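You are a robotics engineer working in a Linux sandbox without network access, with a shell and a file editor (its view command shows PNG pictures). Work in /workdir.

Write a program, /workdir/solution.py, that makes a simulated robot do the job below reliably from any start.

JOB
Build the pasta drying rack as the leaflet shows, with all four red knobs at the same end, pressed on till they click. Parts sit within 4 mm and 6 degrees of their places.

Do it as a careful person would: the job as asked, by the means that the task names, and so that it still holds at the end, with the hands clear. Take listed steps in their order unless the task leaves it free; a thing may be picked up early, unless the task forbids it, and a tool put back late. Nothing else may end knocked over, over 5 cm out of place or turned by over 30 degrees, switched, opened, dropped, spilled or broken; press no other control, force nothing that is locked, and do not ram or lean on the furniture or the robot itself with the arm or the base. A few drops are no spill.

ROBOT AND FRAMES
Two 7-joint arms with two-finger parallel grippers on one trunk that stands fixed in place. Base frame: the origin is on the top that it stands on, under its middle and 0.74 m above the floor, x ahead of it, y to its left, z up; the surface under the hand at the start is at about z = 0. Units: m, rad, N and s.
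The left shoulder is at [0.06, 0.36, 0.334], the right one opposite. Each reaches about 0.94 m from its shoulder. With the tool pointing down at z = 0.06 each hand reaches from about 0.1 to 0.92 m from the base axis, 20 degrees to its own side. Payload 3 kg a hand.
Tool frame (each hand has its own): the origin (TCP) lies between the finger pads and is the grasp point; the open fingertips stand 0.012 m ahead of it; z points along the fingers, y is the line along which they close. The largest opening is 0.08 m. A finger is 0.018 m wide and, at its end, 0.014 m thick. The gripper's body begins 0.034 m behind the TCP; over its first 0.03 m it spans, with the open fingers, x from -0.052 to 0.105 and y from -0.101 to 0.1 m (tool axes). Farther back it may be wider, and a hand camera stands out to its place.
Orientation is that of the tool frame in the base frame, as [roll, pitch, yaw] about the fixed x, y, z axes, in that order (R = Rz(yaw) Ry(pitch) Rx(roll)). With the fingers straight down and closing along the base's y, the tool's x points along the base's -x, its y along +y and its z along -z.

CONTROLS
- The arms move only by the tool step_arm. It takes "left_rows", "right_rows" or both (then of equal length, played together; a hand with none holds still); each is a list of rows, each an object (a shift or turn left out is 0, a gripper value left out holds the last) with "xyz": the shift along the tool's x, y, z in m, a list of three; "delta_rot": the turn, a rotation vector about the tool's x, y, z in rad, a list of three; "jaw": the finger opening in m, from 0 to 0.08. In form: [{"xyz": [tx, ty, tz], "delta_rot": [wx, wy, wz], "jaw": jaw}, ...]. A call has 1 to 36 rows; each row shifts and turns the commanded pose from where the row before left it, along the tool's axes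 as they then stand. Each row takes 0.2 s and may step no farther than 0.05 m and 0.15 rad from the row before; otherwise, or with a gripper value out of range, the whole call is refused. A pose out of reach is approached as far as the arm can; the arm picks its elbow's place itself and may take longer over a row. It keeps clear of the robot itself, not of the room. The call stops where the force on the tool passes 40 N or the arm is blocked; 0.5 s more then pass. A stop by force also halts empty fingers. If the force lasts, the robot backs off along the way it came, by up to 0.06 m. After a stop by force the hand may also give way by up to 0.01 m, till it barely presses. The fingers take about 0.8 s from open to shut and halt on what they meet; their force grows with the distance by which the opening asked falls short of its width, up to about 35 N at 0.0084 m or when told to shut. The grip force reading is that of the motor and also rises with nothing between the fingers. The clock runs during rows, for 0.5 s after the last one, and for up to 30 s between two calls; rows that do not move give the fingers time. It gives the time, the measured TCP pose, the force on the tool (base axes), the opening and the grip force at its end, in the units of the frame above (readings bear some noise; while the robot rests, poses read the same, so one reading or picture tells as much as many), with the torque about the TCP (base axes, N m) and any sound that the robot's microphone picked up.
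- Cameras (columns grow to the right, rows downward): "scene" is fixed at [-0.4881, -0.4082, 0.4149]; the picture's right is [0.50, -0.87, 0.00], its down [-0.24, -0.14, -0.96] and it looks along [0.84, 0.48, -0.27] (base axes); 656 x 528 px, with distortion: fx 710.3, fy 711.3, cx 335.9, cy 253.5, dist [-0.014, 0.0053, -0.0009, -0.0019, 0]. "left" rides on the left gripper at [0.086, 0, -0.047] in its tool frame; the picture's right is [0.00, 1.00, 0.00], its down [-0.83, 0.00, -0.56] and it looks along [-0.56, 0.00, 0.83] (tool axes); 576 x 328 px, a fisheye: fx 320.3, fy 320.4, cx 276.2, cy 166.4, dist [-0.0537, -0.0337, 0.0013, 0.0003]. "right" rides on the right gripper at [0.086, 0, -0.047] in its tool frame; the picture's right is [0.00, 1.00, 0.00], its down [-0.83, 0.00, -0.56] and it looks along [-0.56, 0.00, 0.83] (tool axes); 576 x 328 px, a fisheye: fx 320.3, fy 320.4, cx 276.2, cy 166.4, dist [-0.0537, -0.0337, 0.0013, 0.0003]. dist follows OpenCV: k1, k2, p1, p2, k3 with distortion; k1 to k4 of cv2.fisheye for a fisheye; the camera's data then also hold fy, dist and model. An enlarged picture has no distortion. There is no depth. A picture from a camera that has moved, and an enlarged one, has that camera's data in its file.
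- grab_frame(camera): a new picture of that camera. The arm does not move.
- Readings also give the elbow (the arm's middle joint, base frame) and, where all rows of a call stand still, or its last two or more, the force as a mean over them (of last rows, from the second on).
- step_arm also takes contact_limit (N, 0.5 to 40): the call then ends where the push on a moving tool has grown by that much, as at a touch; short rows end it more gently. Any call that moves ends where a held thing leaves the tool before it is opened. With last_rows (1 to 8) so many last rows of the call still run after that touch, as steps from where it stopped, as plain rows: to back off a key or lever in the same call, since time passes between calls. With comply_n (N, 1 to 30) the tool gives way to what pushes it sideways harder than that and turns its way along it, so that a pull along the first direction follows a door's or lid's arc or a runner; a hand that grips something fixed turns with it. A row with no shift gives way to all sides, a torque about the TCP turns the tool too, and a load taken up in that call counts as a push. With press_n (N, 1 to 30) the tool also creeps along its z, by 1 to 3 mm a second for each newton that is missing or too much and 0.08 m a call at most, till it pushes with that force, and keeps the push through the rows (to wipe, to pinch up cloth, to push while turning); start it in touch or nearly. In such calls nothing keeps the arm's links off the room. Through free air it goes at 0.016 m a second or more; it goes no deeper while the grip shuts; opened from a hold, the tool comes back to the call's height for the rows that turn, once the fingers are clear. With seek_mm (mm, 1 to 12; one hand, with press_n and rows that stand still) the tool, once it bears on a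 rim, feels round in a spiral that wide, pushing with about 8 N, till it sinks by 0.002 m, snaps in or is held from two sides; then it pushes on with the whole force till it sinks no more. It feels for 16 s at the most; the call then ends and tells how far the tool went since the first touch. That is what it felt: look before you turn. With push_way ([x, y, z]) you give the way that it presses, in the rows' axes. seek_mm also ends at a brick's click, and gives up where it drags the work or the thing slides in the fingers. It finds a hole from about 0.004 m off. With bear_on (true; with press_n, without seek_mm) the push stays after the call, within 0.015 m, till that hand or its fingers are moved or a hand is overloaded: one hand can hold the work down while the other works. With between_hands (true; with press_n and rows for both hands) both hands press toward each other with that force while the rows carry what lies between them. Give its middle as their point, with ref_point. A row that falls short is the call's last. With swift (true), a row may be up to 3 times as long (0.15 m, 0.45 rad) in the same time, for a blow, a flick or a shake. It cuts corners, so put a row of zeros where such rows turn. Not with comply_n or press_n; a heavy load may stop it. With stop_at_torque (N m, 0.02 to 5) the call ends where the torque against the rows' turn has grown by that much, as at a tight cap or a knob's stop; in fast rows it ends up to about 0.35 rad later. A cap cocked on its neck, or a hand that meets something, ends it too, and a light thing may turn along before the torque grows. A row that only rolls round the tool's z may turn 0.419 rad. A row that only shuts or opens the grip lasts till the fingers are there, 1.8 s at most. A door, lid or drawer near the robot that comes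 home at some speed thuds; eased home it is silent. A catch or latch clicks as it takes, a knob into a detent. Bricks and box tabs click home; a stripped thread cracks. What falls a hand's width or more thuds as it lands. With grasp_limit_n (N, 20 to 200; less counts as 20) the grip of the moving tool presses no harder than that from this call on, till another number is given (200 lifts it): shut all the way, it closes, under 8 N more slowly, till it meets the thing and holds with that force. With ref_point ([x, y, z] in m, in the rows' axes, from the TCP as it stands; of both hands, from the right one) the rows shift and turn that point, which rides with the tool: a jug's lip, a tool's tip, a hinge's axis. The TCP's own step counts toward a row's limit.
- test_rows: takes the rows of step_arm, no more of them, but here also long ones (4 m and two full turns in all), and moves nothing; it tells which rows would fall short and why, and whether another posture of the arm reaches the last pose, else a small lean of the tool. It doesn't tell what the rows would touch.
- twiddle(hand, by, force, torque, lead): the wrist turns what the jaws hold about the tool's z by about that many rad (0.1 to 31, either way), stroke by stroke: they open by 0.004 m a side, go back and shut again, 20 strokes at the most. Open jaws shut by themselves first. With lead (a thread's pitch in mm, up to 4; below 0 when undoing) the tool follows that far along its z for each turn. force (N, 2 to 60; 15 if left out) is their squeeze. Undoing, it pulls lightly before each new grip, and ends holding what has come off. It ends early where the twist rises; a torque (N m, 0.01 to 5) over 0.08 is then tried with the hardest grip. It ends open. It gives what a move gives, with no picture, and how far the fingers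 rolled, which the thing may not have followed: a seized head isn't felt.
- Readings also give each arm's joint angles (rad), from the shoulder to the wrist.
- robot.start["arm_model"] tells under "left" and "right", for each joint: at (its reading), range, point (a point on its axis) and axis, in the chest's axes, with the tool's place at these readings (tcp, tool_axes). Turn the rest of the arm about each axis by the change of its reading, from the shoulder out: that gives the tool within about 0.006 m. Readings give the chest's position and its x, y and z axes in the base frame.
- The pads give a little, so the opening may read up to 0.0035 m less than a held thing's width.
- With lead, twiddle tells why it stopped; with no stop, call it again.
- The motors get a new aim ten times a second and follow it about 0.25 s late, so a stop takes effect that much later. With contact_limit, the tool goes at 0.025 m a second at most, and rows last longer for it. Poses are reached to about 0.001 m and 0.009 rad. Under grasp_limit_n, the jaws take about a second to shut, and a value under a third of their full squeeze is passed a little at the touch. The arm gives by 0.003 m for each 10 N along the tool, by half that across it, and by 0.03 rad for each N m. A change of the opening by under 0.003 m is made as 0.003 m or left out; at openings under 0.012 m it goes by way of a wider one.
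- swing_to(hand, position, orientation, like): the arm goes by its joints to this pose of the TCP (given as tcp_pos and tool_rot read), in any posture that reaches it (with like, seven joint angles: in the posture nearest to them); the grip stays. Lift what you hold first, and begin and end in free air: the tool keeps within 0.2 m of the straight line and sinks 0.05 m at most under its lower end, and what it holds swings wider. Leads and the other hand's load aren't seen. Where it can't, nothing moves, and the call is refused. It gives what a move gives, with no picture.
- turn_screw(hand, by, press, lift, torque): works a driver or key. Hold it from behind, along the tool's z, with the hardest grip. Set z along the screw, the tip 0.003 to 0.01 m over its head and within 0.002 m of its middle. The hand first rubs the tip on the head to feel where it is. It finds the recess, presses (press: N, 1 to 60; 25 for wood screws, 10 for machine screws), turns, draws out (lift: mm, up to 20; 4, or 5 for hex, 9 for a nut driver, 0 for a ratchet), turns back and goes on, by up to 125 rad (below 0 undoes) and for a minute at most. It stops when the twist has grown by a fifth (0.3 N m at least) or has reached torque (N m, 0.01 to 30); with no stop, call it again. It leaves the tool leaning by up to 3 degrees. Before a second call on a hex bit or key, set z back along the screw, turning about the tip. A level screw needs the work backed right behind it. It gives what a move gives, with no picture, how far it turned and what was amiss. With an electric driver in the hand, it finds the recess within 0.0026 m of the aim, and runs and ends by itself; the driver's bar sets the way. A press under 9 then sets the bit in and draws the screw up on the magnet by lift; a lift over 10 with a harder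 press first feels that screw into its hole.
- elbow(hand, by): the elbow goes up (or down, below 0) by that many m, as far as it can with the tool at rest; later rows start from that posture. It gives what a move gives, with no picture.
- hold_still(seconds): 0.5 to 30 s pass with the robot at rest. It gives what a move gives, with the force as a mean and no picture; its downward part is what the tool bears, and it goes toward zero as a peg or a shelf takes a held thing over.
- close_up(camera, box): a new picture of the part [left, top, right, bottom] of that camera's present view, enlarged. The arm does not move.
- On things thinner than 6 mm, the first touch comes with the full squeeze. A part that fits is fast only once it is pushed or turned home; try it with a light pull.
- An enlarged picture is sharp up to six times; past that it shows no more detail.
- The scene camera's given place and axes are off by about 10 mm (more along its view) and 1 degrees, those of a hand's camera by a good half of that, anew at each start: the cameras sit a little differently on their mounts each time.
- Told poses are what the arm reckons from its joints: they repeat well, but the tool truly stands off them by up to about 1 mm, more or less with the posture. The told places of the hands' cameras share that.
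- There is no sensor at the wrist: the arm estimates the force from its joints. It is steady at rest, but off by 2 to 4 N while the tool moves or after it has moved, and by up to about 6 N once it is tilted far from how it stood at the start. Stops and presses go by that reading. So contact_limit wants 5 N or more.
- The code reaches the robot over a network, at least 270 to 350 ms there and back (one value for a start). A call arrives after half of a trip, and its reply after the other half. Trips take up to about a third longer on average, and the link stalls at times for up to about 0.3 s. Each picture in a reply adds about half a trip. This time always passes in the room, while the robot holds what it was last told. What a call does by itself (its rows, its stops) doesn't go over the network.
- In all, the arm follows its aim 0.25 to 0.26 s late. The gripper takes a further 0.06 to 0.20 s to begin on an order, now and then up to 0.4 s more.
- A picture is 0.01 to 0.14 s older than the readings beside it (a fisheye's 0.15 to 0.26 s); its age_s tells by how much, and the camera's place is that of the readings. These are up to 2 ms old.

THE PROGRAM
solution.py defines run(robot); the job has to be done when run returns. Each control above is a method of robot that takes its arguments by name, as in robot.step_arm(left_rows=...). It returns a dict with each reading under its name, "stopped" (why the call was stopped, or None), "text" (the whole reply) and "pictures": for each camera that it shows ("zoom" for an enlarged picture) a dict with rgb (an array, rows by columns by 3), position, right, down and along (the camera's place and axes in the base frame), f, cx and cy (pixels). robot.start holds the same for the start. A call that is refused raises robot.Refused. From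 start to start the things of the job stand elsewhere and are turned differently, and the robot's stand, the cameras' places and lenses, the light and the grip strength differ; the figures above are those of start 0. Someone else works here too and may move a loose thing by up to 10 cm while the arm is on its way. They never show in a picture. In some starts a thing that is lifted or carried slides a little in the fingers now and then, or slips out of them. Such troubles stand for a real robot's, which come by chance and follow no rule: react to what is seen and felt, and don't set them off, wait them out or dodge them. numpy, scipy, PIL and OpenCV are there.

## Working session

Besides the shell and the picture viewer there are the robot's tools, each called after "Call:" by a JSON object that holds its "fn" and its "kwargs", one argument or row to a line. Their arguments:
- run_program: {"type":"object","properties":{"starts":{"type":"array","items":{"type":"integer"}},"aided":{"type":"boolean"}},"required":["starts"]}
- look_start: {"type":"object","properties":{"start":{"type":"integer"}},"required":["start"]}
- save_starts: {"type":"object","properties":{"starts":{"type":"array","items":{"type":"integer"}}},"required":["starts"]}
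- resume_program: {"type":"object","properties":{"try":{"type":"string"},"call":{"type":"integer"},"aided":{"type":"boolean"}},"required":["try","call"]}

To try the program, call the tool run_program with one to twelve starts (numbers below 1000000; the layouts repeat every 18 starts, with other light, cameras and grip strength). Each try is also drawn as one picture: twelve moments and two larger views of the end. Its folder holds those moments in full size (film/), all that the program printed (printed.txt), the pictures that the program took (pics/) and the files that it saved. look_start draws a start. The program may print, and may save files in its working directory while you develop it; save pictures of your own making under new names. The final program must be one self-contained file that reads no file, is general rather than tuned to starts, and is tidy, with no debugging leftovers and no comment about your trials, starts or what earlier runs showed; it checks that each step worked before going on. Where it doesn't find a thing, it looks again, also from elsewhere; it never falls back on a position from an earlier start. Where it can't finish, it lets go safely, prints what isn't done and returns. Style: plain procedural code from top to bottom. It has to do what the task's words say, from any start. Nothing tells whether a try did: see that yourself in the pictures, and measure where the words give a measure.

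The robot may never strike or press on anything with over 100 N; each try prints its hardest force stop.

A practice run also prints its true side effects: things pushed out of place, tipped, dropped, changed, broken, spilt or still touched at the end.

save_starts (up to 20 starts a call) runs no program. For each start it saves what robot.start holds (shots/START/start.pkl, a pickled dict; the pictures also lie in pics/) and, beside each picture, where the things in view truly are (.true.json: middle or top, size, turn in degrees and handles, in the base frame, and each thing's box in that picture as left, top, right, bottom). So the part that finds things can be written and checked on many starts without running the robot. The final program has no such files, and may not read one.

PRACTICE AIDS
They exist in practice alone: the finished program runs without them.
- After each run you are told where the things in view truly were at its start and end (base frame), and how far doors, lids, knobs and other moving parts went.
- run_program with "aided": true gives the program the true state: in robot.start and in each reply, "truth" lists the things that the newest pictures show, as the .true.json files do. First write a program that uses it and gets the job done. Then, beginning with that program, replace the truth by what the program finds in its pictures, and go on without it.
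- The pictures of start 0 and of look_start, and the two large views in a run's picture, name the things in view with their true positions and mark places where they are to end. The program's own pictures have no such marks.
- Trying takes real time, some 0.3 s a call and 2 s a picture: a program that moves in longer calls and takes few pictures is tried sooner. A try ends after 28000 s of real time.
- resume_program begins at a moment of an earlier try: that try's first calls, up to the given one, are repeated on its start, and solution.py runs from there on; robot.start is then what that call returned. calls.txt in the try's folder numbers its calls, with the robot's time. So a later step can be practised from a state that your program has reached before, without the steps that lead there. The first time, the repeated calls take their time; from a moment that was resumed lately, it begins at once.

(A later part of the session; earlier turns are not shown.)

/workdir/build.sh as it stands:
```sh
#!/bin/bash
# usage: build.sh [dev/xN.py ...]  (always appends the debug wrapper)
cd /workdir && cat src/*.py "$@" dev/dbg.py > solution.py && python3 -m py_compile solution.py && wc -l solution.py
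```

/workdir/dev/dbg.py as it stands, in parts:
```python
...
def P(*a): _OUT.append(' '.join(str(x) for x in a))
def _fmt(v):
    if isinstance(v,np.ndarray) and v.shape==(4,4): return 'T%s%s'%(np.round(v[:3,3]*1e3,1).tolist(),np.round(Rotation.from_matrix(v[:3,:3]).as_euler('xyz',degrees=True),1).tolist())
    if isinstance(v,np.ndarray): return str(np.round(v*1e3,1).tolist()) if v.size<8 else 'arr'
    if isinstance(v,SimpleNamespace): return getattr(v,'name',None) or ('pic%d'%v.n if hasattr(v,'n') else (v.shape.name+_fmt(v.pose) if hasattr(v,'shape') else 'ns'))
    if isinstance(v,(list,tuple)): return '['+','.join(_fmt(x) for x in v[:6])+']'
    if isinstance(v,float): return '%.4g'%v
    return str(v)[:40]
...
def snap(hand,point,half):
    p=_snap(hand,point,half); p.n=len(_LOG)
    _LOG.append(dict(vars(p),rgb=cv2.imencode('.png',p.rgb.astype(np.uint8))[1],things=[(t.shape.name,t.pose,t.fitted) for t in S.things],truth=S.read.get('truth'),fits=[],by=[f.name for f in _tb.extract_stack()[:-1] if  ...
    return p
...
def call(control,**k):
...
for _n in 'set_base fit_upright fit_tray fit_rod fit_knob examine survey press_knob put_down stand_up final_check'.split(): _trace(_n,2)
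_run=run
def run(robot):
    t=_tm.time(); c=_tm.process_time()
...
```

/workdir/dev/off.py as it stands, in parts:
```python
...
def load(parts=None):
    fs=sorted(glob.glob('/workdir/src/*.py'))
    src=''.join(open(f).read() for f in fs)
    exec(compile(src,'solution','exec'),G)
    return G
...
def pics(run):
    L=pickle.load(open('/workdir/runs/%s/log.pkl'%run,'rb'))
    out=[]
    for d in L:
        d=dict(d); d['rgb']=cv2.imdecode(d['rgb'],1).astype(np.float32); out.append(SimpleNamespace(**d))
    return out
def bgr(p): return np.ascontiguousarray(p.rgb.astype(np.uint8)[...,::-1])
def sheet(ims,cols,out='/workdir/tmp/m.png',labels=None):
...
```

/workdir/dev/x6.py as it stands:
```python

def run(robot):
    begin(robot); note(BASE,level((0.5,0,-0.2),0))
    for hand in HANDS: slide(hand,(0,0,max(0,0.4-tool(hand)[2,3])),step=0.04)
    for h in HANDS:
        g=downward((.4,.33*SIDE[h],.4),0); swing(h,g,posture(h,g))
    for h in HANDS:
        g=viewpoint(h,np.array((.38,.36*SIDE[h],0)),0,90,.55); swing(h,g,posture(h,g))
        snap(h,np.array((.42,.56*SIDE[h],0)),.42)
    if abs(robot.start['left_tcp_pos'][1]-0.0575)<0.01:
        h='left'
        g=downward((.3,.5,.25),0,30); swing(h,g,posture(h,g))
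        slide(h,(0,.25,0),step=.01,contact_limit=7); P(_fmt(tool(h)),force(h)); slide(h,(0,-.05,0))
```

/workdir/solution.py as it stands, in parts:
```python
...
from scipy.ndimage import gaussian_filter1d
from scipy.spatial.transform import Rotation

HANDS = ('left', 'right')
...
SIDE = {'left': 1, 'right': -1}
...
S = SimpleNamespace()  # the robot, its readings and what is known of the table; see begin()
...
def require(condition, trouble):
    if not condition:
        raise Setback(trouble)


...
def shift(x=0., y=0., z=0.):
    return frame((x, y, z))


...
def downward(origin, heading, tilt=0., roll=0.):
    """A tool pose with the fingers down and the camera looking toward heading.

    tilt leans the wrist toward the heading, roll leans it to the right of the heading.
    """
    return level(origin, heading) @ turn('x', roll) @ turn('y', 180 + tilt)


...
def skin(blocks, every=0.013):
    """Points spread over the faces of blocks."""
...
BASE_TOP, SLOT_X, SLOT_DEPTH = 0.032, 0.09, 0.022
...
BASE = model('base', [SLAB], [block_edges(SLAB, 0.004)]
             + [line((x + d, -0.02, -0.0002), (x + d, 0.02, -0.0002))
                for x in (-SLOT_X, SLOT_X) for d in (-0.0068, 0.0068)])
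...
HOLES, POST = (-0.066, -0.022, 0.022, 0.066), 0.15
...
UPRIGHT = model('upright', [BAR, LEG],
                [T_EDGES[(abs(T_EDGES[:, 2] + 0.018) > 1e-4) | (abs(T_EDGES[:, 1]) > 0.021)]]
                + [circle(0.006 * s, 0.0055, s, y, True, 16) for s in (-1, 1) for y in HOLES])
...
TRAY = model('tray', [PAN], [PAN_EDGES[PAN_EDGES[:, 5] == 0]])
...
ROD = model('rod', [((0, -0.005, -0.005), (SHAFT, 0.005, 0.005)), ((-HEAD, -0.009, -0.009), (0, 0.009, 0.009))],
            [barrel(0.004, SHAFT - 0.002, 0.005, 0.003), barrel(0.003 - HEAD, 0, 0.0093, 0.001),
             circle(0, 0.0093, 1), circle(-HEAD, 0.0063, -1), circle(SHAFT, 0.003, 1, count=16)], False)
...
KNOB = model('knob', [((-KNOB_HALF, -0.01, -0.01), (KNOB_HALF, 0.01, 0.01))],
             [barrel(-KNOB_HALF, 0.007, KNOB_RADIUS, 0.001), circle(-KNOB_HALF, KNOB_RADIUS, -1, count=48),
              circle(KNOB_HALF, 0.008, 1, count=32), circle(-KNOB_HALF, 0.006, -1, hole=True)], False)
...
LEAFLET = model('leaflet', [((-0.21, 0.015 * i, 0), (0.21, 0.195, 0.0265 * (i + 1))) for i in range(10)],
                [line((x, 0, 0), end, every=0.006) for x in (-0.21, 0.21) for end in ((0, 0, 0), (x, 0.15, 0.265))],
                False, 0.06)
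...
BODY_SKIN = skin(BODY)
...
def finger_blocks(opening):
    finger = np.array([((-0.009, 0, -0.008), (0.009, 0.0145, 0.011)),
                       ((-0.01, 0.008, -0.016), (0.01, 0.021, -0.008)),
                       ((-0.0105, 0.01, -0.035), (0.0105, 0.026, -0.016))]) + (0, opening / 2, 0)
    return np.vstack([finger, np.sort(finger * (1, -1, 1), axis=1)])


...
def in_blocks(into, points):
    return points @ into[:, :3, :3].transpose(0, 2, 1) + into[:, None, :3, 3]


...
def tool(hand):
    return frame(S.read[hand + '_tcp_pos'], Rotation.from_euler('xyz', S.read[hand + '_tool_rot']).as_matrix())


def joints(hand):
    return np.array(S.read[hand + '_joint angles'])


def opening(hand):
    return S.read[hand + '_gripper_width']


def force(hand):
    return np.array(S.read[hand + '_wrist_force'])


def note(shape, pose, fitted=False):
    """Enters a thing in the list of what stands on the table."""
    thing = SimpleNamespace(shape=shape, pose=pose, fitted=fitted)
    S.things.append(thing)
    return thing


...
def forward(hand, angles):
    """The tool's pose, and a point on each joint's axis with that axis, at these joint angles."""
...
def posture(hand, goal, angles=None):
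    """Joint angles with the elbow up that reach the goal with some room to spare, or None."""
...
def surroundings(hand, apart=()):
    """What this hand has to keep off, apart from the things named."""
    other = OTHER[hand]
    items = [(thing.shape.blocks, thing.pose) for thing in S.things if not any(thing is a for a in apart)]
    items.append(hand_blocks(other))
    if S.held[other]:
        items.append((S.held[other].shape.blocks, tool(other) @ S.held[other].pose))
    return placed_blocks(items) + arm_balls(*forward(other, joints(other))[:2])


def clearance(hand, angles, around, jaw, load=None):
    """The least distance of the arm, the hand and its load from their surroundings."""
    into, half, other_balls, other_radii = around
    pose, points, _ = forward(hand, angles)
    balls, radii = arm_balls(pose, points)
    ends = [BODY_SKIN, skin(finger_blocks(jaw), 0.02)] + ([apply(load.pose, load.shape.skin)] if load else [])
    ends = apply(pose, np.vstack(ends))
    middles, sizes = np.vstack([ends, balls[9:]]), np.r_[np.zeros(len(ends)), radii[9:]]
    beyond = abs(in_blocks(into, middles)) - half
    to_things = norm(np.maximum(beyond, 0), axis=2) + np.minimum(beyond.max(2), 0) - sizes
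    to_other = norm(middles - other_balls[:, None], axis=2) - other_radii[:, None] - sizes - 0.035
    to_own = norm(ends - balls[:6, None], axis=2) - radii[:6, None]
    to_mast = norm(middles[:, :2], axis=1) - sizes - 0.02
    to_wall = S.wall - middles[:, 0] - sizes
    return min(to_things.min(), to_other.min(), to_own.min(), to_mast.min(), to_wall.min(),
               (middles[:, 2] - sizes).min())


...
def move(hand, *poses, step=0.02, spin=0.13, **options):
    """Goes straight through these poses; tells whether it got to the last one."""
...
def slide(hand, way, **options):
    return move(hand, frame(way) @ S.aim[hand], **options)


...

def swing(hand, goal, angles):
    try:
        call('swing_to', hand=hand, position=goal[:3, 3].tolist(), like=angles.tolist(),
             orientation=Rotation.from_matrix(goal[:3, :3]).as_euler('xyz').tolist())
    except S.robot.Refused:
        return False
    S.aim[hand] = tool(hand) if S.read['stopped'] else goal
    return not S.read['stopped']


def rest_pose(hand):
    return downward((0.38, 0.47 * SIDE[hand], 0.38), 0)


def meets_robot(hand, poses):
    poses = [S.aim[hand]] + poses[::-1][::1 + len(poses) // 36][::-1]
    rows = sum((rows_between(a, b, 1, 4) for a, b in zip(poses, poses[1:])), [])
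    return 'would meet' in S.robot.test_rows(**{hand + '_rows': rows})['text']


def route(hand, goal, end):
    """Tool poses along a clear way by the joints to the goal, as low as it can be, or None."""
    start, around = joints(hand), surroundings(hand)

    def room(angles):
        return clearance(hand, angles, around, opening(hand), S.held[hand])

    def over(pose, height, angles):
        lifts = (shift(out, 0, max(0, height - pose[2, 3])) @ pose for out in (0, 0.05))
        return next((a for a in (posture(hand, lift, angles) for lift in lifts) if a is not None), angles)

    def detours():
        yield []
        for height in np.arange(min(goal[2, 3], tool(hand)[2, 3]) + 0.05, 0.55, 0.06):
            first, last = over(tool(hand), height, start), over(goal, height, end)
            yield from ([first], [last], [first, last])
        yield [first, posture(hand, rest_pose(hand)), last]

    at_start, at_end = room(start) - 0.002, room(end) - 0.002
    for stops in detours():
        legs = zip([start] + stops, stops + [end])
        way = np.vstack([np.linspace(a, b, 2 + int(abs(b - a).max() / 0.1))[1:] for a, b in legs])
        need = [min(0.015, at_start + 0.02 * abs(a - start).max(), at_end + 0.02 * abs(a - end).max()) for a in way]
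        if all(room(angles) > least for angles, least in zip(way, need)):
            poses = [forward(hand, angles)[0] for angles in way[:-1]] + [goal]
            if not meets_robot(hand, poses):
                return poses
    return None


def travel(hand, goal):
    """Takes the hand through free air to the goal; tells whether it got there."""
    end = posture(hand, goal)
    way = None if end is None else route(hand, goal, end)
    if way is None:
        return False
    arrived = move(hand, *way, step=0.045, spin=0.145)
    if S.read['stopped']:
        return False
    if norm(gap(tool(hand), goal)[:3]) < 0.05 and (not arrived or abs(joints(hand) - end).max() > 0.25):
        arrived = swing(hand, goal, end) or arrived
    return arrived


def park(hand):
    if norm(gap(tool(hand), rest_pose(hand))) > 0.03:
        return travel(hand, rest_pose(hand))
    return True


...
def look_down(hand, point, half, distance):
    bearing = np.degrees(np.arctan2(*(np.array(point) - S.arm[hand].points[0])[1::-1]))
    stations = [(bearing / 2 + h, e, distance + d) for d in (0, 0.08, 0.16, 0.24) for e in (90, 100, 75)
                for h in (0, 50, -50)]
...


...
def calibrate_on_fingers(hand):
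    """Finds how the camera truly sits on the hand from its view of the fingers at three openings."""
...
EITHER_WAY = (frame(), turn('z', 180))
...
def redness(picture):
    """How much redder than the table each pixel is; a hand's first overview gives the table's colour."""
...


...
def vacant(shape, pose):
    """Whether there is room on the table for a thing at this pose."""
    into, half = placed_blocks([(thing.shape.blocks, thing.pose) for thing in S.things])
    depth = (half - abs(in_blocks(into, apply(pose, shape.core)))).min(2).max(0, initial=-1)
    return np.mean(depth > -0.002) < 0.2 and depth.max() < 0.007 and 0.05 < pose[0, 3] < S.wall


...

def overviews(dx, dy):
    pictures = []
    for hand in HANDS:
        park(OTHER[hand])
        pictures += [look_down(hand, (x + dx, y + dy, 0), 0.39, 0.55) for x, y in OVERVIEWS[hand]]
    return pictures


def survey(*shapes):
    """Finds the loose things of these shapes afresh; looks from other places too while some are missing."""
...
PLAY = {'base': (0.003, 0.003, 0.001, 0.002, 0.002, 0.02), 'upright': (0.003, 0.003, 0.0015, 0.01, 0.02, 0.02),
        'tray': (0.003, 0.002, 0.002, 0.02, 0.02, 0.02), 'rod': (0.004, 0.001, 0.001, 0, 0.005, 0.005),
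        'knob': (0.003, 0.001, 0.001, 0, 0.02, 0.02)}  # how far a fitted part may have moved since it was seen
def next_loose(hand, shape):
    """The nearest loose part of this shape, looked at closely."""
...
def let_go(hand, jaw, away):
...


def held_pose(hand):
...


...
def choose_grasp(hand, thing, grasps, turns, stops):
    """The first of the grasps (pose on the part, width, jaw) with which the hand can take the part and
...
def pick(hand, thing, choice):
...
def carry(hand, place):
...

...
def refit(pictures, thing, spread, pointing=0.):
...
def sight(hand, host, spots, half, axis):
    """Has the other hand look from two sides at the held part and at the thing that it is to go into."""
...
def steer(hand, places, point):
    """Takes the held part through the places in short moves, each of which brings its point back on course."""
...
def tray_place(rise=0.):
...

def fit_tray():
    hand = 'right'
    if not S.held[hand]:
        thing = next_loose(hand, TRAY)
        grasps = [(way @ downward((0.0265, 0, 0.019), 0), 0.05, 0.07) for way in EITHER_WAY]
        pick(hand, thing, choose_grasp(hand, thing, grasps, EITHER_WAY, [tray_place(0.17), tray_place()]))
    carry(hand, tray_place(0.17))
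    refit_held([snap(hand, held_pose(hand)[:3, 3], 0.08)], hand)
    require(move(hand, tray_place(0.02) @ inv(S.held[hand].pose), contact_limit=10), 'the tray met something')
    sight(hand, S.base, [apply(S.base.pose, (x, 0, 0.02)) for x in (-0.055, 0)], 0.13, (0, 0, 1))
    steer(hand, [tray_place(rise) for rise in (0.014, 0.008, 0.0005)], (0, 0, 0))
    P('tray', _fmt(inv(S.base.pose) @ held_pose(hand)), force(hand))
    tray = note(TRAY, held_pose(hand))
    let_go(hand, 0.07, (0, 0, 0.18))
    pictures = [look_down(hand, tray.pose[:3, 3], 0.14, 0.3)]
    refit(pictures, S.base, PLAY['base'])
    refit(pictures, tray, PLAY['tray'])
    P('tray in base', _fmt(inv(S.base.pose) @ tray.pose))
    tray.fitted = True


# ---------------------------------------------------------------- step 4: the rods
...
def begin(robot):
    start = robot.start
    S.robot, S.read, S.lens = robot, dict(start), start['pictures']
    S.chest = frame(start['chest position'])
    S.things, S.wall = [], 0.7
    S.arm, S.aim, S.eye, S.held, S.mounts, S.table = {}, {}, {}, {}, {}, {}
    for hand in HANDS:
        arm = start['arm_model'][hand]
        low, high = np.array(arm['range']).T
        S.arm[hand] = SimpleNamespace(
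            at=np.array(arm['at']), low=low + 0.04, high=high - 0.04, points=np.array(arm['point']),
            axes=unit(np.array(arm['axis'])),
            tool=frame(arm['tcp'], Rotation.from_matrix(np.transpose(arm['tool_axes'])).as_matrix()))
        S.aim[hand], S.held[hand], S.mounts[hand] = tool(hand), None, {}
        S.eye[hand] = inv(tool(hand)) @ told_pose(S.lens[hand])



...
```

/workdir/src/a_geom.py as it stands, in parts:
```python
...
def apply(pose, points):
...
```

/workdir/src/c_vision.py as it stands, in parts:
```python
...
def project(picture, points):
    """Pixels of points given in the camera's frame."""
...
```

View /workdir/tmp/m.png

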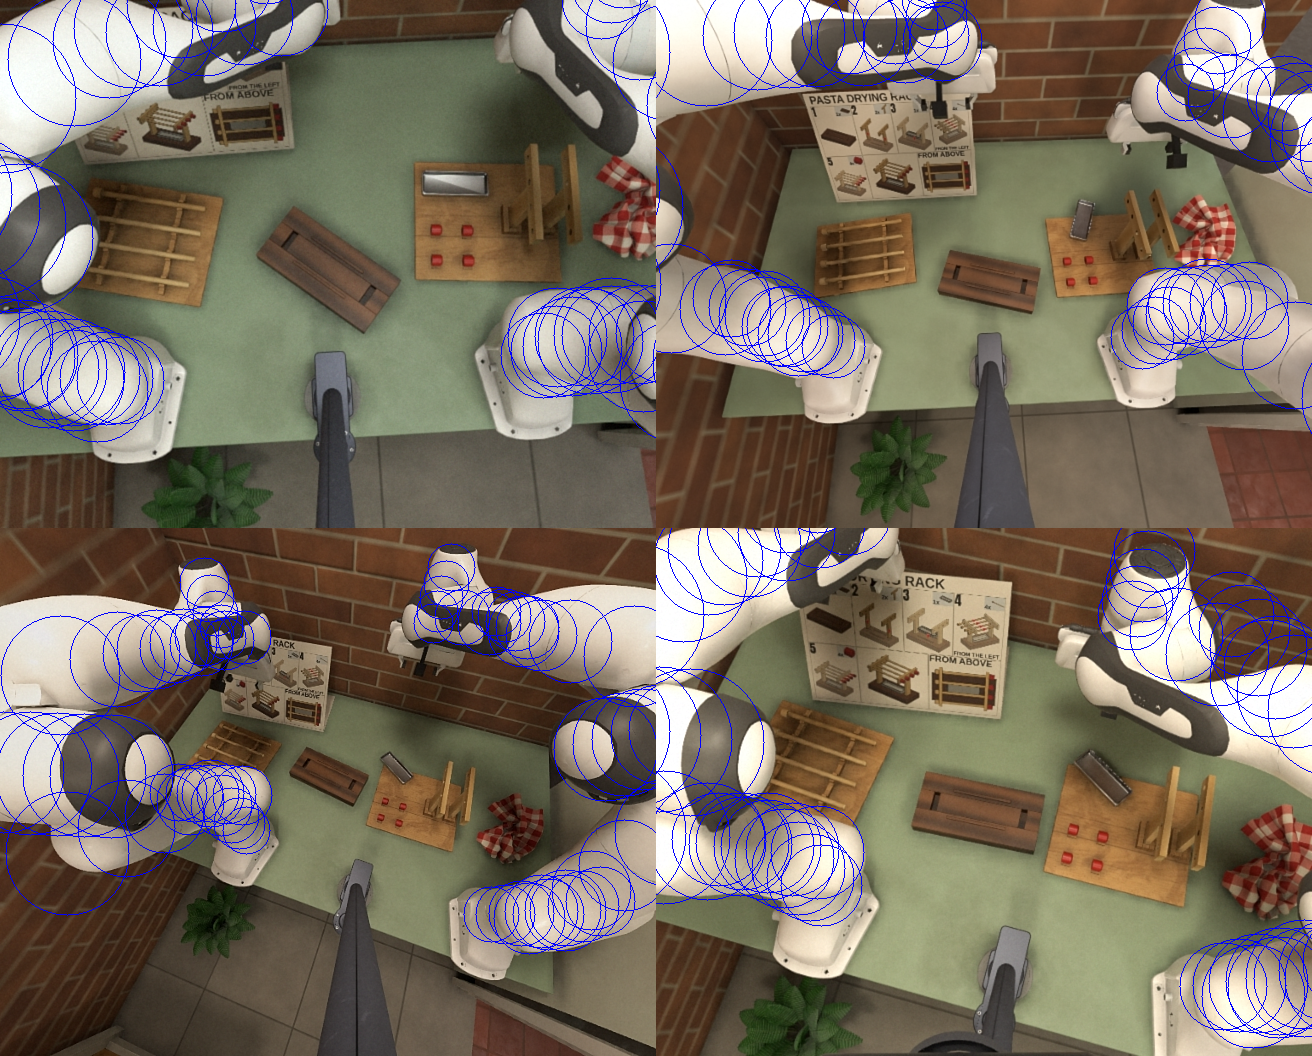

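Call:
{"fn": "run_program", "kwargs": {
  "starts": [20,18,28],
  "aided": true
}}

```text
start 20: the program ran to its end; ended at 11 s after 8 calls; force stops 0; side effects: none; picture: runs/016_start20/film.png
truly, at the start (base frame, m): pasta rack base middle [0.237, -0.005, 0.019], turned 51.0 degrees; flour tray middle [0.393, -0.261, 0.018], turned -94.0 degrees; rack upright middle [0.315, -0.362, 0.094], turned -94.0 degrees; rack upright middle [0.31, -0.427, 0.094], turned -94.0 degrees; drying rod middle [0.242, 0.364, 0.027], turned 168.0 degrees; drying rod middle [0.291, 0.354, 0.027], turned 168.0 degrees; drying rod middle [0.34, 0.343, 0.027], turned 168.0 degrees; drying rod middle [0.389, 0.332, 0.027], turned -12.0 degrees; rod knob middle [0.242, -0.211, 0.021], turned -5.0 degrees; rod knob middle [0.237, -0.271, 0.021], turned -5.0 degrees; rod knob middle [0.301, -0.216, 0.021], turned -5.0 degrees; rod knob middle [0.297, -0.276, 0.021], turned -5.0 degrees; pasta rack leaflet middle [0.582, 0.263, 0.133], turned -88.0 degrees; upright board middle [0.319, -0.318, 0.015], turned -94.0 degrees; gingham napkin middle [0.326, -0.618, 0.021], its own corners [[0.291, -0.567, 0.0], [0.237, -0.638, 0.0], [0.437, -0.716, 0.0], [0.397, -0.549, 0.0]], 32% lying open
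truly, at the end (base frame, m): pasta rack base middle [0.237, -0.005, 0.019], turned 51.0 degrees; flour tray middle [0.393, -0.261, 0.018], turned -94.0 degrees; rack upright middle [0.315, -0.362, 0.094], turned -94.0 degrees; rack upright middle [0.31, -0.427, 0.094], turned -94.0 degrees; drying rod middle [0.242, 0.364, 0.027], turned 168.0 degrees; drying rod middle [0.291, 0.354, 0.027], turned 168.0 degrees; drying rod middle [0.34, 0.343, 0.027], turned 168.0 degrees; drying rod middle [0.389, 0.332, 0.027], turned -12.0 degrees; rod knob middle [0.242, -0.211, 0.021], turned -5.0 degrees; rod knob middle [0.237, -0.271, 0.021], turned -5.0 degrees; rod knob middle [0.301, -0.216, 0.021], turned -5.0 degrees; rod knob middle [0.297, -0.276, 0.021], turned -5.0 degrees; pasta rack leaflet middle [0.582, 0.263, 0.133], turned -88.0 degrees

start 18: the program ran to its end; ended at 11 s after 8 calls; force stops 0; side effects: none; picture: runs/016_start18/film.png
truly, at the start (base frame, m): pasta rack base middle [0.238, 0.144, 0.019], turned 61.0 degrees; flour tray middle [0.372, -0.082, 0.018], turned 171.0 degrees; rack upright middle [0.278, -0.21, 0.094], turned -90.0 degrees; rack upright middle [0.278, -0.275, 0.094], turned -90.0 degrees; drying rod middle [0.196, 0.512, 0.027], turned -178.0 degrees; drying rod middle [0.246, 0.514, 0.027], turned -178.0 degrees; drying rod middle [0.297, 0.515, 0.027], turned -178.0 degrees; drying rod middle [0.346, 0.517, 0.027], turned 2.0 degrees; rod knob middle [0.193, -0.065, 0.021], turned 0.0 degrees; rod knob middle [0.193, -0.125, 0.021], turned 0.0 degrees; rod knob middle [0.253, -0.065, 0.021], turned 0.0 degrees; rod knob middle [0.253, -0.125, 0.021], turned 0.0 degrees; pasta rack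 leaflet middle [0.547, 0.342, 0.133], turned -95.0 degrees; upright board middle [0.278, -0.165, 0.015], turned -90.0 degrees
truly, at the end (base frame, m): pasta rack base middle [0.238, 0.144, 0.019], turned 61.0 degrees; flour tray middle [0.372, -0.082, 0.018], turned 171.0 degrees; rack upright middle [0.278, -0.21, 0.094], turned -90.0 degrees; rack upright middle [0.278, -0.275, 0.094], turned -90.0 degrees; drying rod middle [0.196, 0.512, 0.027], turned -178.0 degrees; drying rod middle [0.246, 0.514, 0.027], turned -178.0 degrees; drying rod middle [0.297, 0.515, 0.027], turned -178.0 degrees; drying rod middle [0.346, 0.517, 0.027], turned 2.0 degrees; rod knob middle [0.193, -0.065, 0.021], turned 0.0 degrees; rod knob middle [0.193, -0.125, 0.021], turned 0.0 degrees; rod knob middle [0.253, -0.065, 0.021], turned 0.0 degrees; rod knob middle [0.253, -0.125, 0.021], turned 0.0 degrees; pasta rack leaflet middle [0.547, 0.342, 0.133], turned -95.0 degrees

start 28: the program ran to its end; ended at 12 s after 8 calls; force stops 0; side effects: none; picture: runs/016_start28/film.png
truly, at the start (base frame, m): pasta rack base middle [0.136, 0.159, 0.019], turned 180.0 degrees; flour tray middle [0.354, -0.048, 0.018], turned -121.0 degrees; rack upright middle [0.271, -0.214, 0.094], turned -89.0 degrees; rack upright middle [0.272, -0.279, 0.094], turned -89.0 degrees; drying rod middle [0.194, 0.472, 0.027], turned -175.0 degrees; drying rod middle [0.244, 0.477, 0.027], turned -175.0 degrees; drying rod middle [0.295, 0.481, 0.027], turned -175.0 degrees; drying rod middle [0.344, 0.485, 0.027], turned 5.0 degrees; rod knob middle [0.183, -0.071, 0.021], turned 1.0 degrees; rod knob middle [0.184, -0.131, 0.021], turned 1.0 degrees; rod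 knob middle [0.243, -0.07, 0.021], turned 1.0 degrees; rod knob middle [0.244, -0.13, 0.021], turned 1.0 degrees; pasta rack leaflet middle [0.553, 0.433, 0.133], turned -90.0 degrees; rod board middle [0.269, 0.479, 0.014], turned -85.0 degrees
truly, at the end (base frame, m): pasta rack base middle [0.136, 0.159, 0.019], turned 180.0 degrees; flour tray middle [0.354, -0.048, 0.018], turned -121.0 degrees; rack upright middle [0.271, -0.214, 0.094], turned -89.0 degrees; rack upright middle [0.272, -0.279, 0.094], turned -89.0 degrees; drying rod middle [0.194, 0.472, 0.027], turned -175.0 degrees; drying rod middle [0.244, 0.477, 0.027], turned -175.0 degrees; drying rod middle [0.295, 0.481, 0.027], turned -175.0 degrees; drying rod middle [0.344, 0.485, 0.027], turned 5.0 degrees; rod knob middle [0.183, -0.071, 0.021], turned 1.0 degrees; rod knob middle [0.184, -0.131, 0.021], turned 1.0 degrees; rod knob middle [0.243, -0.07, 0.021], turned 1.0 degrees; rod knob middle [0.244, -0.13, 0.021], turned 1.0 degrees; pasta rack leaflet middle [0.553, 0.433, 0.133], turned -90.0 degrees
```

```bash
cd /workdir && sed -i 's/    if abs(robot.start.*/    if 1:/' dev/x6.py && ./build.sh dev/x6.py; cat > tmp/h3.py <<'E'
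import sys; sys.path.insert(0,'/workdir/dev')
from off import *
def table_edge(picture,start,end,outward):
    ticks=np.arange(0,.6,.002)
    grid=np.linspace(start,end,100)+ticks[:,None,None]*np.array(outward)
    px=project(picture,apply(inv(picture.pose),grid)).astype(np.float32)
    top=np.log(cv2.remap(cv2.GaussianBlur(picture.rgb,(0,0),1),px,None,cv2.INTER_LINEAR)+10)
    sh=(norm(top[6:]-top[:-6],axis=2)>.25).mean(1)
    i=np.argmax(sh>.75)
    return np.array(start)@outward+ticks[i+5], sh[:max(1,i-6)].max(), sh[i:i+4]
ims=[]
for r in ('015_start23','016_start20','016_start18','016_start28'):
    L=pics(r); ims+=[cv2.resize(bgr(p),(400,400)) for p in L]
    print(r,table_edge(L[0],(.0,.5,0),(.45,.5,0),(0,1,0)),table_edge(L[1],(.05,-.5,0),(.6,-.5,0),(0,-1,0)),table_edge(L[1],(.5,-.5,0),(.5,-.2,0),(1,0,0)))
sheet(ims[2:],3)
E
python3 tmp/h3.py
```

```text
1273 solution.py
015_start23 (np.float64(0.8160000000000001), np.float64(0.39), array([0.93, 0.93, 0.93, 0.93])) (np.float64(0.55), np.float64(0.21), array([0.9, 1. , 1. , 1. ])) (np.float64(0.72), np.float64(0.01), array([0.77, 0.97, 0.97, 0.97]))
016_start20 (np.float64(0.618), np.float64(0.09), array([0.85, 0.85, 0.85, 0.85])) (np.float64(0.756), np.float64(0.41), array([0.89, 0.92, 0.74, 0.51])) (np.float64(0.712), np.float64(0.0), array([1., 1., 1., 1.]))
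016_start18 (np.float64(0.768), np.float64(0.51), array([0.85, 0.85, 0.85, 0.85])) (np.float64(0.51), np.float64(0.35), array([0.35, 0.36, 0.33, 0.23])) (np.float64(0.6819999999999999), np.float64(0.0), array([1., 1., 1., 1.]))
016_start28 (np.float64(0.772), np.float64(0.42), array([0.82, 0.85, 0.85, 0.85])) (np.float64(0.6), np.float64(0.37), array([0.81, 0.82, 0.77, 0.67])) (np.float64(0.668), np.float64(0.0), array([0.84, 1.  , 1.  , 1.  ]))
```

View /workdir/tmp/m.png

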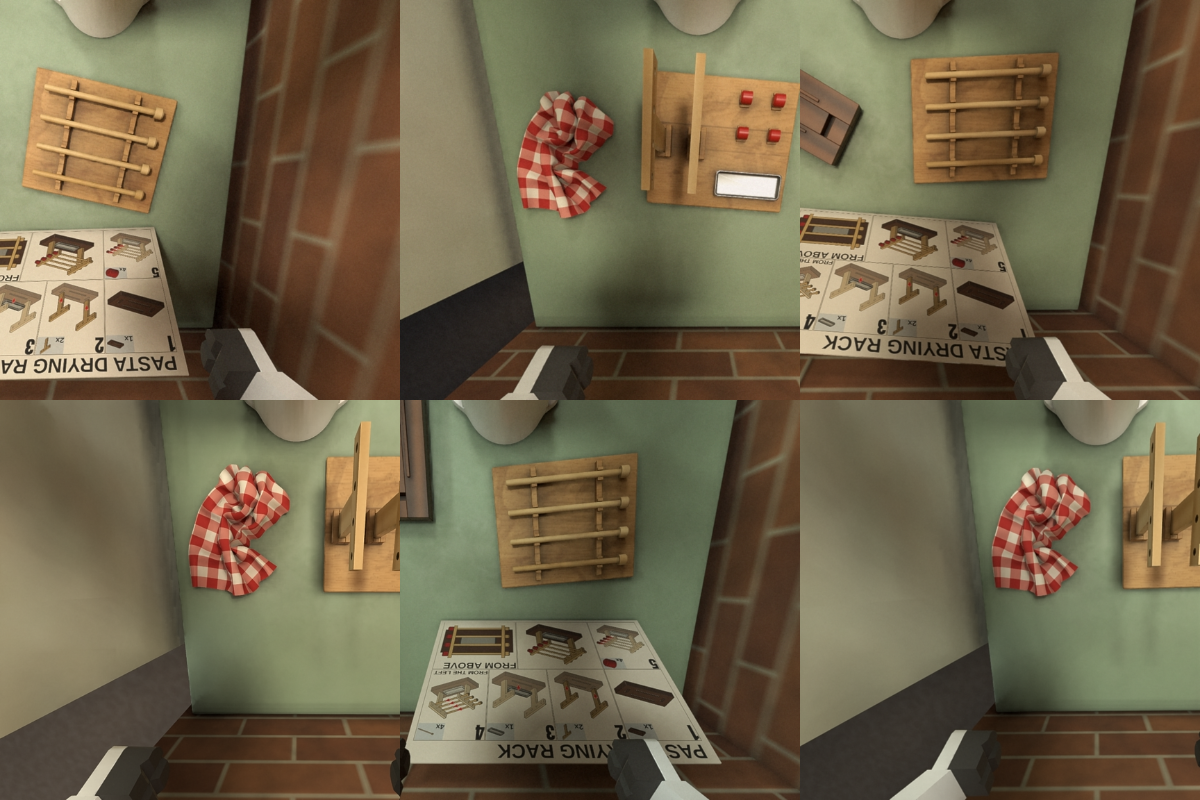

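Call:
{"fn": "run_program", "kwargs": {
  "starts": [20],
  "aided": true
}}

```text
start 20: the program ran to its end; ended at 18 s after 11 calls; force stops 0; side effects: none; picture: runs/017_start20/film.png
truly, at the start (base frame, m): pasta rack base middle [0.237, -0.005, 0.019], turned 51.0 degrees; flour tray middle [0.393, -0.261, 0.018], turned -94.0 degrees; rack upright middle [0.315, -0.362, 0.094], turned -94.0 degrees; rack upright middle [0.31, -0.427, 0.094], turned -94.0 degrees; drying rod middle [0.242, 0.364, 0.027], turned 168.0 degrees; drying rod middle [0.291, 0.354, 0.027], turned 168.0 degrees; drying rod middle [0.34, 0.343, 0.027], turned 168.0 degrees; drying rod middle [0.389, 0.332, 0.027], turned -12.0 degrees; rod knob middle [0.242, -0.211, 0.021], turned -5.0 degrees; rod knob middle [0.237, -0.271, 0.021], turned -5.0 degrees; rod knob middle [0.301, -0.216, 0.021], turned -5.0 degrees; rod knob middle [0.297, -0.276, 0.021], turned -5.0 degrees; pasta rack leaflet middle [0.582, 0.263, 0.133], turned -88.0 degrees; upright board middle [0.319, -0.318, 0.015], turned -94.0 degrees; gingham napkin middle [0.326, -0.618, 0.021], its own corners [[0.291, -0.567, 0.0], [0.237, -0.638, 0.0], [0.437, -0.716, 0.0], [0.397, -0.549, 0.0]], 32% lying open
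truly, at the end (base frame, m): pasta rack base middle [0.237, -0.005, 0.019], turned 51.0 degrees; flour tray middle [0.393, -0.261, 0.018], turned -94.0 degrees; rack upright middle [0.315, -0.362, 0.094], turned -94.0 degrees; rack upright middle [0.31, -0.427, 0.094], turned -94.0 degrees; drying rod middle [0.242, 0.364, 0.027], turned 168.0 degrees; drying rod middle [0.291, 0.354, 0.027], turned 168.0 degrees; drying rod middle [0.34, 0.343, 0.027], turned 168.0 degrees; drying rod middle [0.389, 0.332, 0.027], turned -12.0 degrees; rod knob middle [0.242, -0.211, 0.021], turned -5.0 degrees; rod knob middle [0.237, -0.271, 0.021], turned -5.0 degrees; rod knob middle [0.301, -0.216, 0.021], turned -5.0 degrees; rod knob middle [0.297, -0.276, 0.021], turned -5.0 degrees; rod board middle [0.315, 0.348, 0.014], turned -102.0 degrees; pasta rack leaflet middle [0.582, 0.263, 0.133], turned -88.0 degrees
```

```bash
cd /workdir && cat runs/017_start20/trace.txt | sed 's/  */ /g' | tail -12; sed -i 's/>.25).mean/>.12).mean/' tmp/h3.py; python3 tmp/h3.py | sed 's/np.float64//g'
```

```text
 #10 16.3s step_arm ["stopped in row 6 (left hand): the force on the tool changed by as much as was asked; the commanded pose now lies on the row's line, as far along as the tool got"] l F[ 0.1 -1.9 1.9] M[0.15, -0.11, -0.13] p[299.7, 550.0, 249.7] w79.9
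 #10 16.3s move [left,T[300.0, 750.0, 250.0][180.0, -30.0, 180.0]] -> False
T[299.7, 550.0, 249.7][179.9, -30.1, -180.0] [ 0.1 -1.9 1.9]
real 16 cpu 0 pics 2
015_start23 ((0.8140000000000001), (0.47), array([0.89, 0.93, 0.93, 0.93])) ((0.546), (0.25), array([0.76, 0.86, 0.98, 1.  ])) ((0.7), (0.01), array([0.81, 0.9 , 0.83, 0.6 ]))
016_start20 ((0.616), (0.13), array([0.83, 0.85, 0.85, 0.85])) ((0.752), (0.46), array([0.84, 0.94, 0.97, 0.97])) ((0.71), (0.23), array([0.94, 1.  , 1.  , 1.  ]))
016_start18 ((0.768), (0.53), array([0.85, 0.85, 0.85, 0.85])) ((0.6), (0.42), array([0.76, 0.8 , 0.88, 0.93])) ((0.66), (0.0), array([0.94, 0.81, 0.37, 0.16]))
016_start28 ((0.772), (0.53), array([0.85, 0.85, 0.85, 0.85])) ((0.598), (0.4), array([0.96, 0.93, 0.9 , 0.88])) ((0.65), (0.0), array([0.77, 0.53, 0.27, 0.18]))
```

```bash
cd /workdir && python3 - <<'E'
import re
def sub(f,a,b,cnt=1):
    s=open(f).read(); assert a in s,(f,a); open(f,'w').write(s.replace(a,b,cnt))
def fn(f,name,new):
    s=open(f).read(); m=re.search(r'^def %s\(.*?(?=^\S|\Z)'%name,s[s.index('def %s('%name):].replace('def %s('%name,'def %s('%name,1),re.S|re.M)
    i=s.index('\ndef %s('%name)+1; m=re.search(r'\n\n\n(?=\S)|\n*\Z',s[i:]); open(f,'w').write(s[:i]+new.strip('\n')+s[i+m.start():])
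open('dev/ed.py','w').write('''import re,glob
def _file(a):
    fs=[f for f in sorted(glob.glob('/workdir/src/*.py')) if a in open(f).read()]
    assert len(fs)==1,(a,fs); return fs[0]
def sub(a,b):
    f=_file(a); s=open(f).read(); assert s.count(a)==1,(a,s.count(a)); open(f,'w').write(s.replace(a,b))
def fn(new,name=None):
    name=name or re.search(r'def (\\w+)\\(',new).group(1)
    f=_file('\\ndef %s('%name); s=open(f).read(); i=s.index('\\ndef %s('%name)+1
    m=re.search(r'\\n\\n\\n+(?=\\S)|\\n*\\Z',s[i:]); new=new.strip('\\n')
    open(f,'w').write(s[:i]+new+s[i+m.start():] if new else s[:i]+s[i+m.end():])
''')
E
cat > tmp/e1.py <<'E'
import sys; sys.path.insert(0,'/workdir/dev')
from ed import *
fn('''
def arm_balls(hand, pose, points, axes):
    """Middles and radii of balls that cover an arm from its foot to the hand's flange."""
    shoulder, elbow, wrist, forearm = points[0], points[3], points[4], -SIDE[hand] * axes[4]
    links = ((shoulder * (1, 1, 0.2), shoulder, 0.075),
             (shoulder - 0.07 * axes[1], shoulder + 0.07 * axes[1], 0.065),
             (shoulder, points[2], 0.07),
             (elbow - 0.055 * axes[3], elbow + 0.055 * axes[3], 0.062),
             (wrist - 0.33 * forearm, wrist, 0.06),
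             (wrist - 0.2 * forearm, wrist - 0.08 * SIDE[hand] * axes[5], 0.055),
             (apply(pose, (0, 0, -0.14)), apply(pose, (0, 0, -0.26)), 0.052))
    return np.vstack([np.linspace(a, b, 5) for a, b, _ in links]), np.repeat([link[2] for link in links], 5)
''')
sub("arm_balls(*forward(other, joints(other))[:2])","arm_balls(other, *forward(other, joints(other)))")
fn('''
def clearance(hand, angles, around, jaw, load=None):
    """The least distance of the arm, the hand and its load from their surroundings."""
    into, half, other_balls, other_radii = around
    pose, points, axes = forward(hand, angles)
    balls, radii = arm_balls(hand, pose, points, axes)
    ends = [BODY_SKIN, skin(finger_blocks(jaw), 0.02)] + ([apply(load.pose, load.shape.skin)] if load else [])
    ends = apply(pose, np.vstack(ends))
    middles, sizes = np.vstack([ends, balls[15:]]), np.r_[np.zeros(len(ends)), radii[15:]]
    beyond = abs(in_blocks(into, middles)) - half
    to_things = norm(np.maximum(beyond, 0), axis=2) + np.minimum(beyond.max(2), 0) - sizes
    to_other = cdist(other_balls, middles) - other_radii[:, None] - sizes - 0.015
    to_own = cdist(balls[:10], ends) - radii[:10, None]
    to_mast = norm(middles[:, :2], axis=1) - sizes - 0.02
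    to_bounds = np.c_[S.table_high - middles, middles - S.table_low] - sizes[:, None]
    return min(distances.min(initial=1) for distances in (to_things, to_other, to_own, to_mast, to_bounds))
''')
sub("from scipy.spatial.transform","from scipy.spatial.distance import cdist\nfrom scipy.spatial.transform")
fn('''
def rest_pose(hand):
    return downward((0.38, np.clip(0.47 * SIDE[hand], S.table_low[1] + 0.14, S.table_high[1] - 0.14), 0.38), 0)
''')
fn('', 'meets_robot')
fn('''
def swing(hand, goal, angles):
    try:
        call('swing_to', hand=hand, position=goal[:3, 3].tolist(), like=angles.tolist(),
             orientation=Rotation.from_matrix(goal[:3, :3]).as_euler('xyz').tolist())
    except S.robot.Refused:
        return False
    S.aim[hand] = tool(hand) if S.read['stopped'] else goal
    return not S.read['stopped']
''')
fn('''
def route(hand, goal, end):
    """Joint angles at the corners of a clear way by the joints to the goal, as low as it can be, or None."""
    start, around = joints(hand), surroundings(hand)

    def room(angles):
        return clearance(hand, angles, around, opening(hand), S.held[hand])

    def over(pose, height, angles):
        lifts = (shift(out, 0, max(0, height - pose[2, 3])) @ pose for out in (0, 0.05))
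        return next((a for a in (posture(hand, lift, angles) for lift in lifts) if a is not None), angles)

    def detours():
        yield []
        for height in np.arange(min(goal[2, 3], tool(hand)[2, 3], 0.45) + 0.05, 0.55, 0.06):
            first, last = over(tool(hand), height, start), over(goal, height, end)
            yield from ([first], [last], [first, last])
        yield [first, posture(hand, rest_pose(hand)), last]

    at_start, at_end = room(start) - 0.002, room(end) - 0.002
    for stops in detours():
        legs = zip([start] + stops, stops + [end])
        way = np.vstack([np.linspace(a, b, 2 + int(abs(b - a).max() / 0.08))[1:] for a, b in legs])
        need = [min(0.015, at_start + 0.02 * abs(a - start).max(), at_end + 0.02 * abs(a - end).max()) for a in way]
        if all(room(angles) > least for angles, least in zip(way, need)):
            return stops
    return None
''')
fn('''
def travel(hand, goal):
    """Takes the hand through free air to the goal; tells whether it got there."""
    end = posture(hand, goal)
    stops = None if end is None else route(hand, goal, end)
    return (stops is not None and all(swing(hand, forward(hand, angles)[0], angles) for angles in stops)
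            and swing(hand, goal, end))
''')
sub("and 0.05 < pose[0, 3] < S.wall","and 0.05 < pose[0, 3] < S.table_high[0]")
sub("    S.things, S.wall = [], 0.7\n","    S.things, S.uprights, S.rods = [], {}, {}\n    S.table_low, S.table_high = np.array([-1, -0.5, 0]), np.array([0.65, 0.5, 2])\n")
sub('''def overviews(dx, dy):''','''def table_edge(picture, start, end, outward):
    """How far the table reaches outward: up to the first long straight edge beyond the line from start to end."""
    grid = np.linspace(start, end, 100) + np.arange(0, 0.6, 0.002)[:, None, None] * outward
    pixels = project(picture, apply(inv(picture.pose), grid)).astype(np.float32)
    top = np.log(cv2.remap(cv2.GaussianBlur(picture.rgb, (0, 0), 1), pixels, None, cv2.INTER_LINEAR) + 10)
    share = (norm(top[6:] - top[:-6], axis=2) > 0.16).mean(1)
    return grid[np.argmax(share > 0.8 * share.max()) + 5, 0]


def measure_table(hand):
    """Finds the table's colour and its edges on this hand's side. The arms keep within the edges."""
    side = SIDE[hand]
    redness(look_down(hand, (0.38, 0.36 * side, 0), 0.39, 0.55))
    picture = snap(hand, (0.42, 0.56 * side, 0), 0.42)
    edge = table_edge(picture, (0.05, 0.5 * side, 0), (0.5, 0.5 * side, 0), (0, side, 0))
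    (S.table_high if side > 0 else S.table_low)[1] = edge[1] + 0.01 * side
    if side < 0:
        S.table_high[0] = table_edge(picture, (0.55, -0.5, 0), (0.55, -0.2, 0), (1, 0, 0))[0] + 0.01


def overviews(dx, dy):''')
fn('''
def fit_tray():
    hand = 'right'
    if not S.held[hand]:
        thing = next_loose(hand, TRAY)
        grasps = [(way @ downward((0.0265, 0, 0.019), 0), 0.05, 0.07) for way in EITHER_WAY]
        pick(hand, thing, choose_grasp(hand, thing, grasps, EITHER_WAY, [tray_place(0.17), tray_place()]))
    carry(hand, tray_place(0.17))
    sight(hand, S.uprights[-SLOT_X], [apply(tray_place(0.17), (-0.067, 0, 0))], 0.13, (0, 0, 1))
    require(move(hand, tray_place(0.17) @ inv(S.held[hand].pose)), 'the tray met something')
    require(move(hand, tray_place(0.02) @ inv(S.held[hand].pose), contact_limit=10), 'the tray met something')
    steer(hand, [tray_place(rise) for rise in (0.014, 0.008, 0.0005)], (0, 0, 0))
    P('tray', _fmt(inv(S.base.pose) @ held_pose(hand)), force(hand))
    tray = note(TRAY, held_pose(hand))
    let_go(hand, 0.07, (0, 0, 0.18))
    pictures = [look_down(hand, tray.pose[:3, 3], 0.14, 0.3)]
    refit(pictures, S.base, PLAY['base'])
    refit(pictures, tray, PLAY['tray'])
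    P('tray in base', _fmt(inv(S.base.pose) @ tray.pose))
    tray.fitted = True
''')
E
python3 tmp/e1.py; cat > dev/x5.py <<'E'

def run(robot):
    begin(robot)
    if not _resume():
        for hand in HANDS: slide(hand,(0,0,max(0,0.4-tool(hand)[2,3])),step=0.04)
        for hand in HANDS: park(hand)
        for hand in HANDS:
            measure_table(hand)
            calibrate_on_fingers(hand)
        P(S.table_low*1e3,S.table_high*1e3)
        survey(LEAFLET,BASE,UPRIGHT,TRAY,ROD,KNOB)
        for t in S.things: P('   ',_fmt(t))
        S.step=0
    steps=[(set_base,)]+[(fit_upright,x) for x in (-SLOT_X,SLOT_X)]+[(fit_tray,)]+[(fit_rod,y) for y in (HOLES[0],HOLES[3],HOLES[1],HOLES[2])]+[(fit_knob,y) for y in HOLES[1:3]]
    for S.step in range(S.step,len(steps)):
        _checkpoint(); steps[S.step][0](*steps[S.step][1:])
E
python3 - <<'E'
s=open('/workdir/dev/dbg.py').read()
s=s.replace("_run=run\n","""def _checkpoint():
    d={k:v for k,v in vars(S).items() if k not in ('robot','read')}
    class Pk(_pk.Pickler):
        def persistent_id(self,o): return o.name if isinstance(o,SimpleNamespace) and hasattr(o,'edges') and o.name.upper() in globals() else None
    Pk(open('state%d.pkl'%_N[0],'wb')).dump(d); P('CHECKPOINT',_N[0])
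def _resume():
    if '_STATE' not in globals(): return False
    import io,base64,zlib
    class Un(_pk.Unpickler):
        def persistent_load(self,n): return globals()[n.upper()]
    vars(S).update(Un(io.BytesIO(zlib.decompress(base64.b64decode(_STATE)))).load()); _N[0]=_N0
    return True
_run=run
""")
open('/workdir/dev/dbg.py','w').write(s)
E
cat > res.sh <<'E'
#!/bin/bash
# usage: res.sh RUN CALL [dev file] : build with the state saved at that call
cd /workdir && ./build.sh ${3:-dev/x5.py} && python3 - "$1" "$2" <<'X'
import sys,zlib,base64
b=open('/workdir/runs/%s/state%s.pkl'%tuple(sys.argv[1:3]),'rb').read()
open('/workdir/solution.py','a').write('_N0=%s\n_STATE=%r\n'%(sys.argv[2],base64.b64encode(zlib.compress(b))))
X
E
chmod +x res.sh; ./build.sh dev/x5.py
```

```text
1299 solution.py
```

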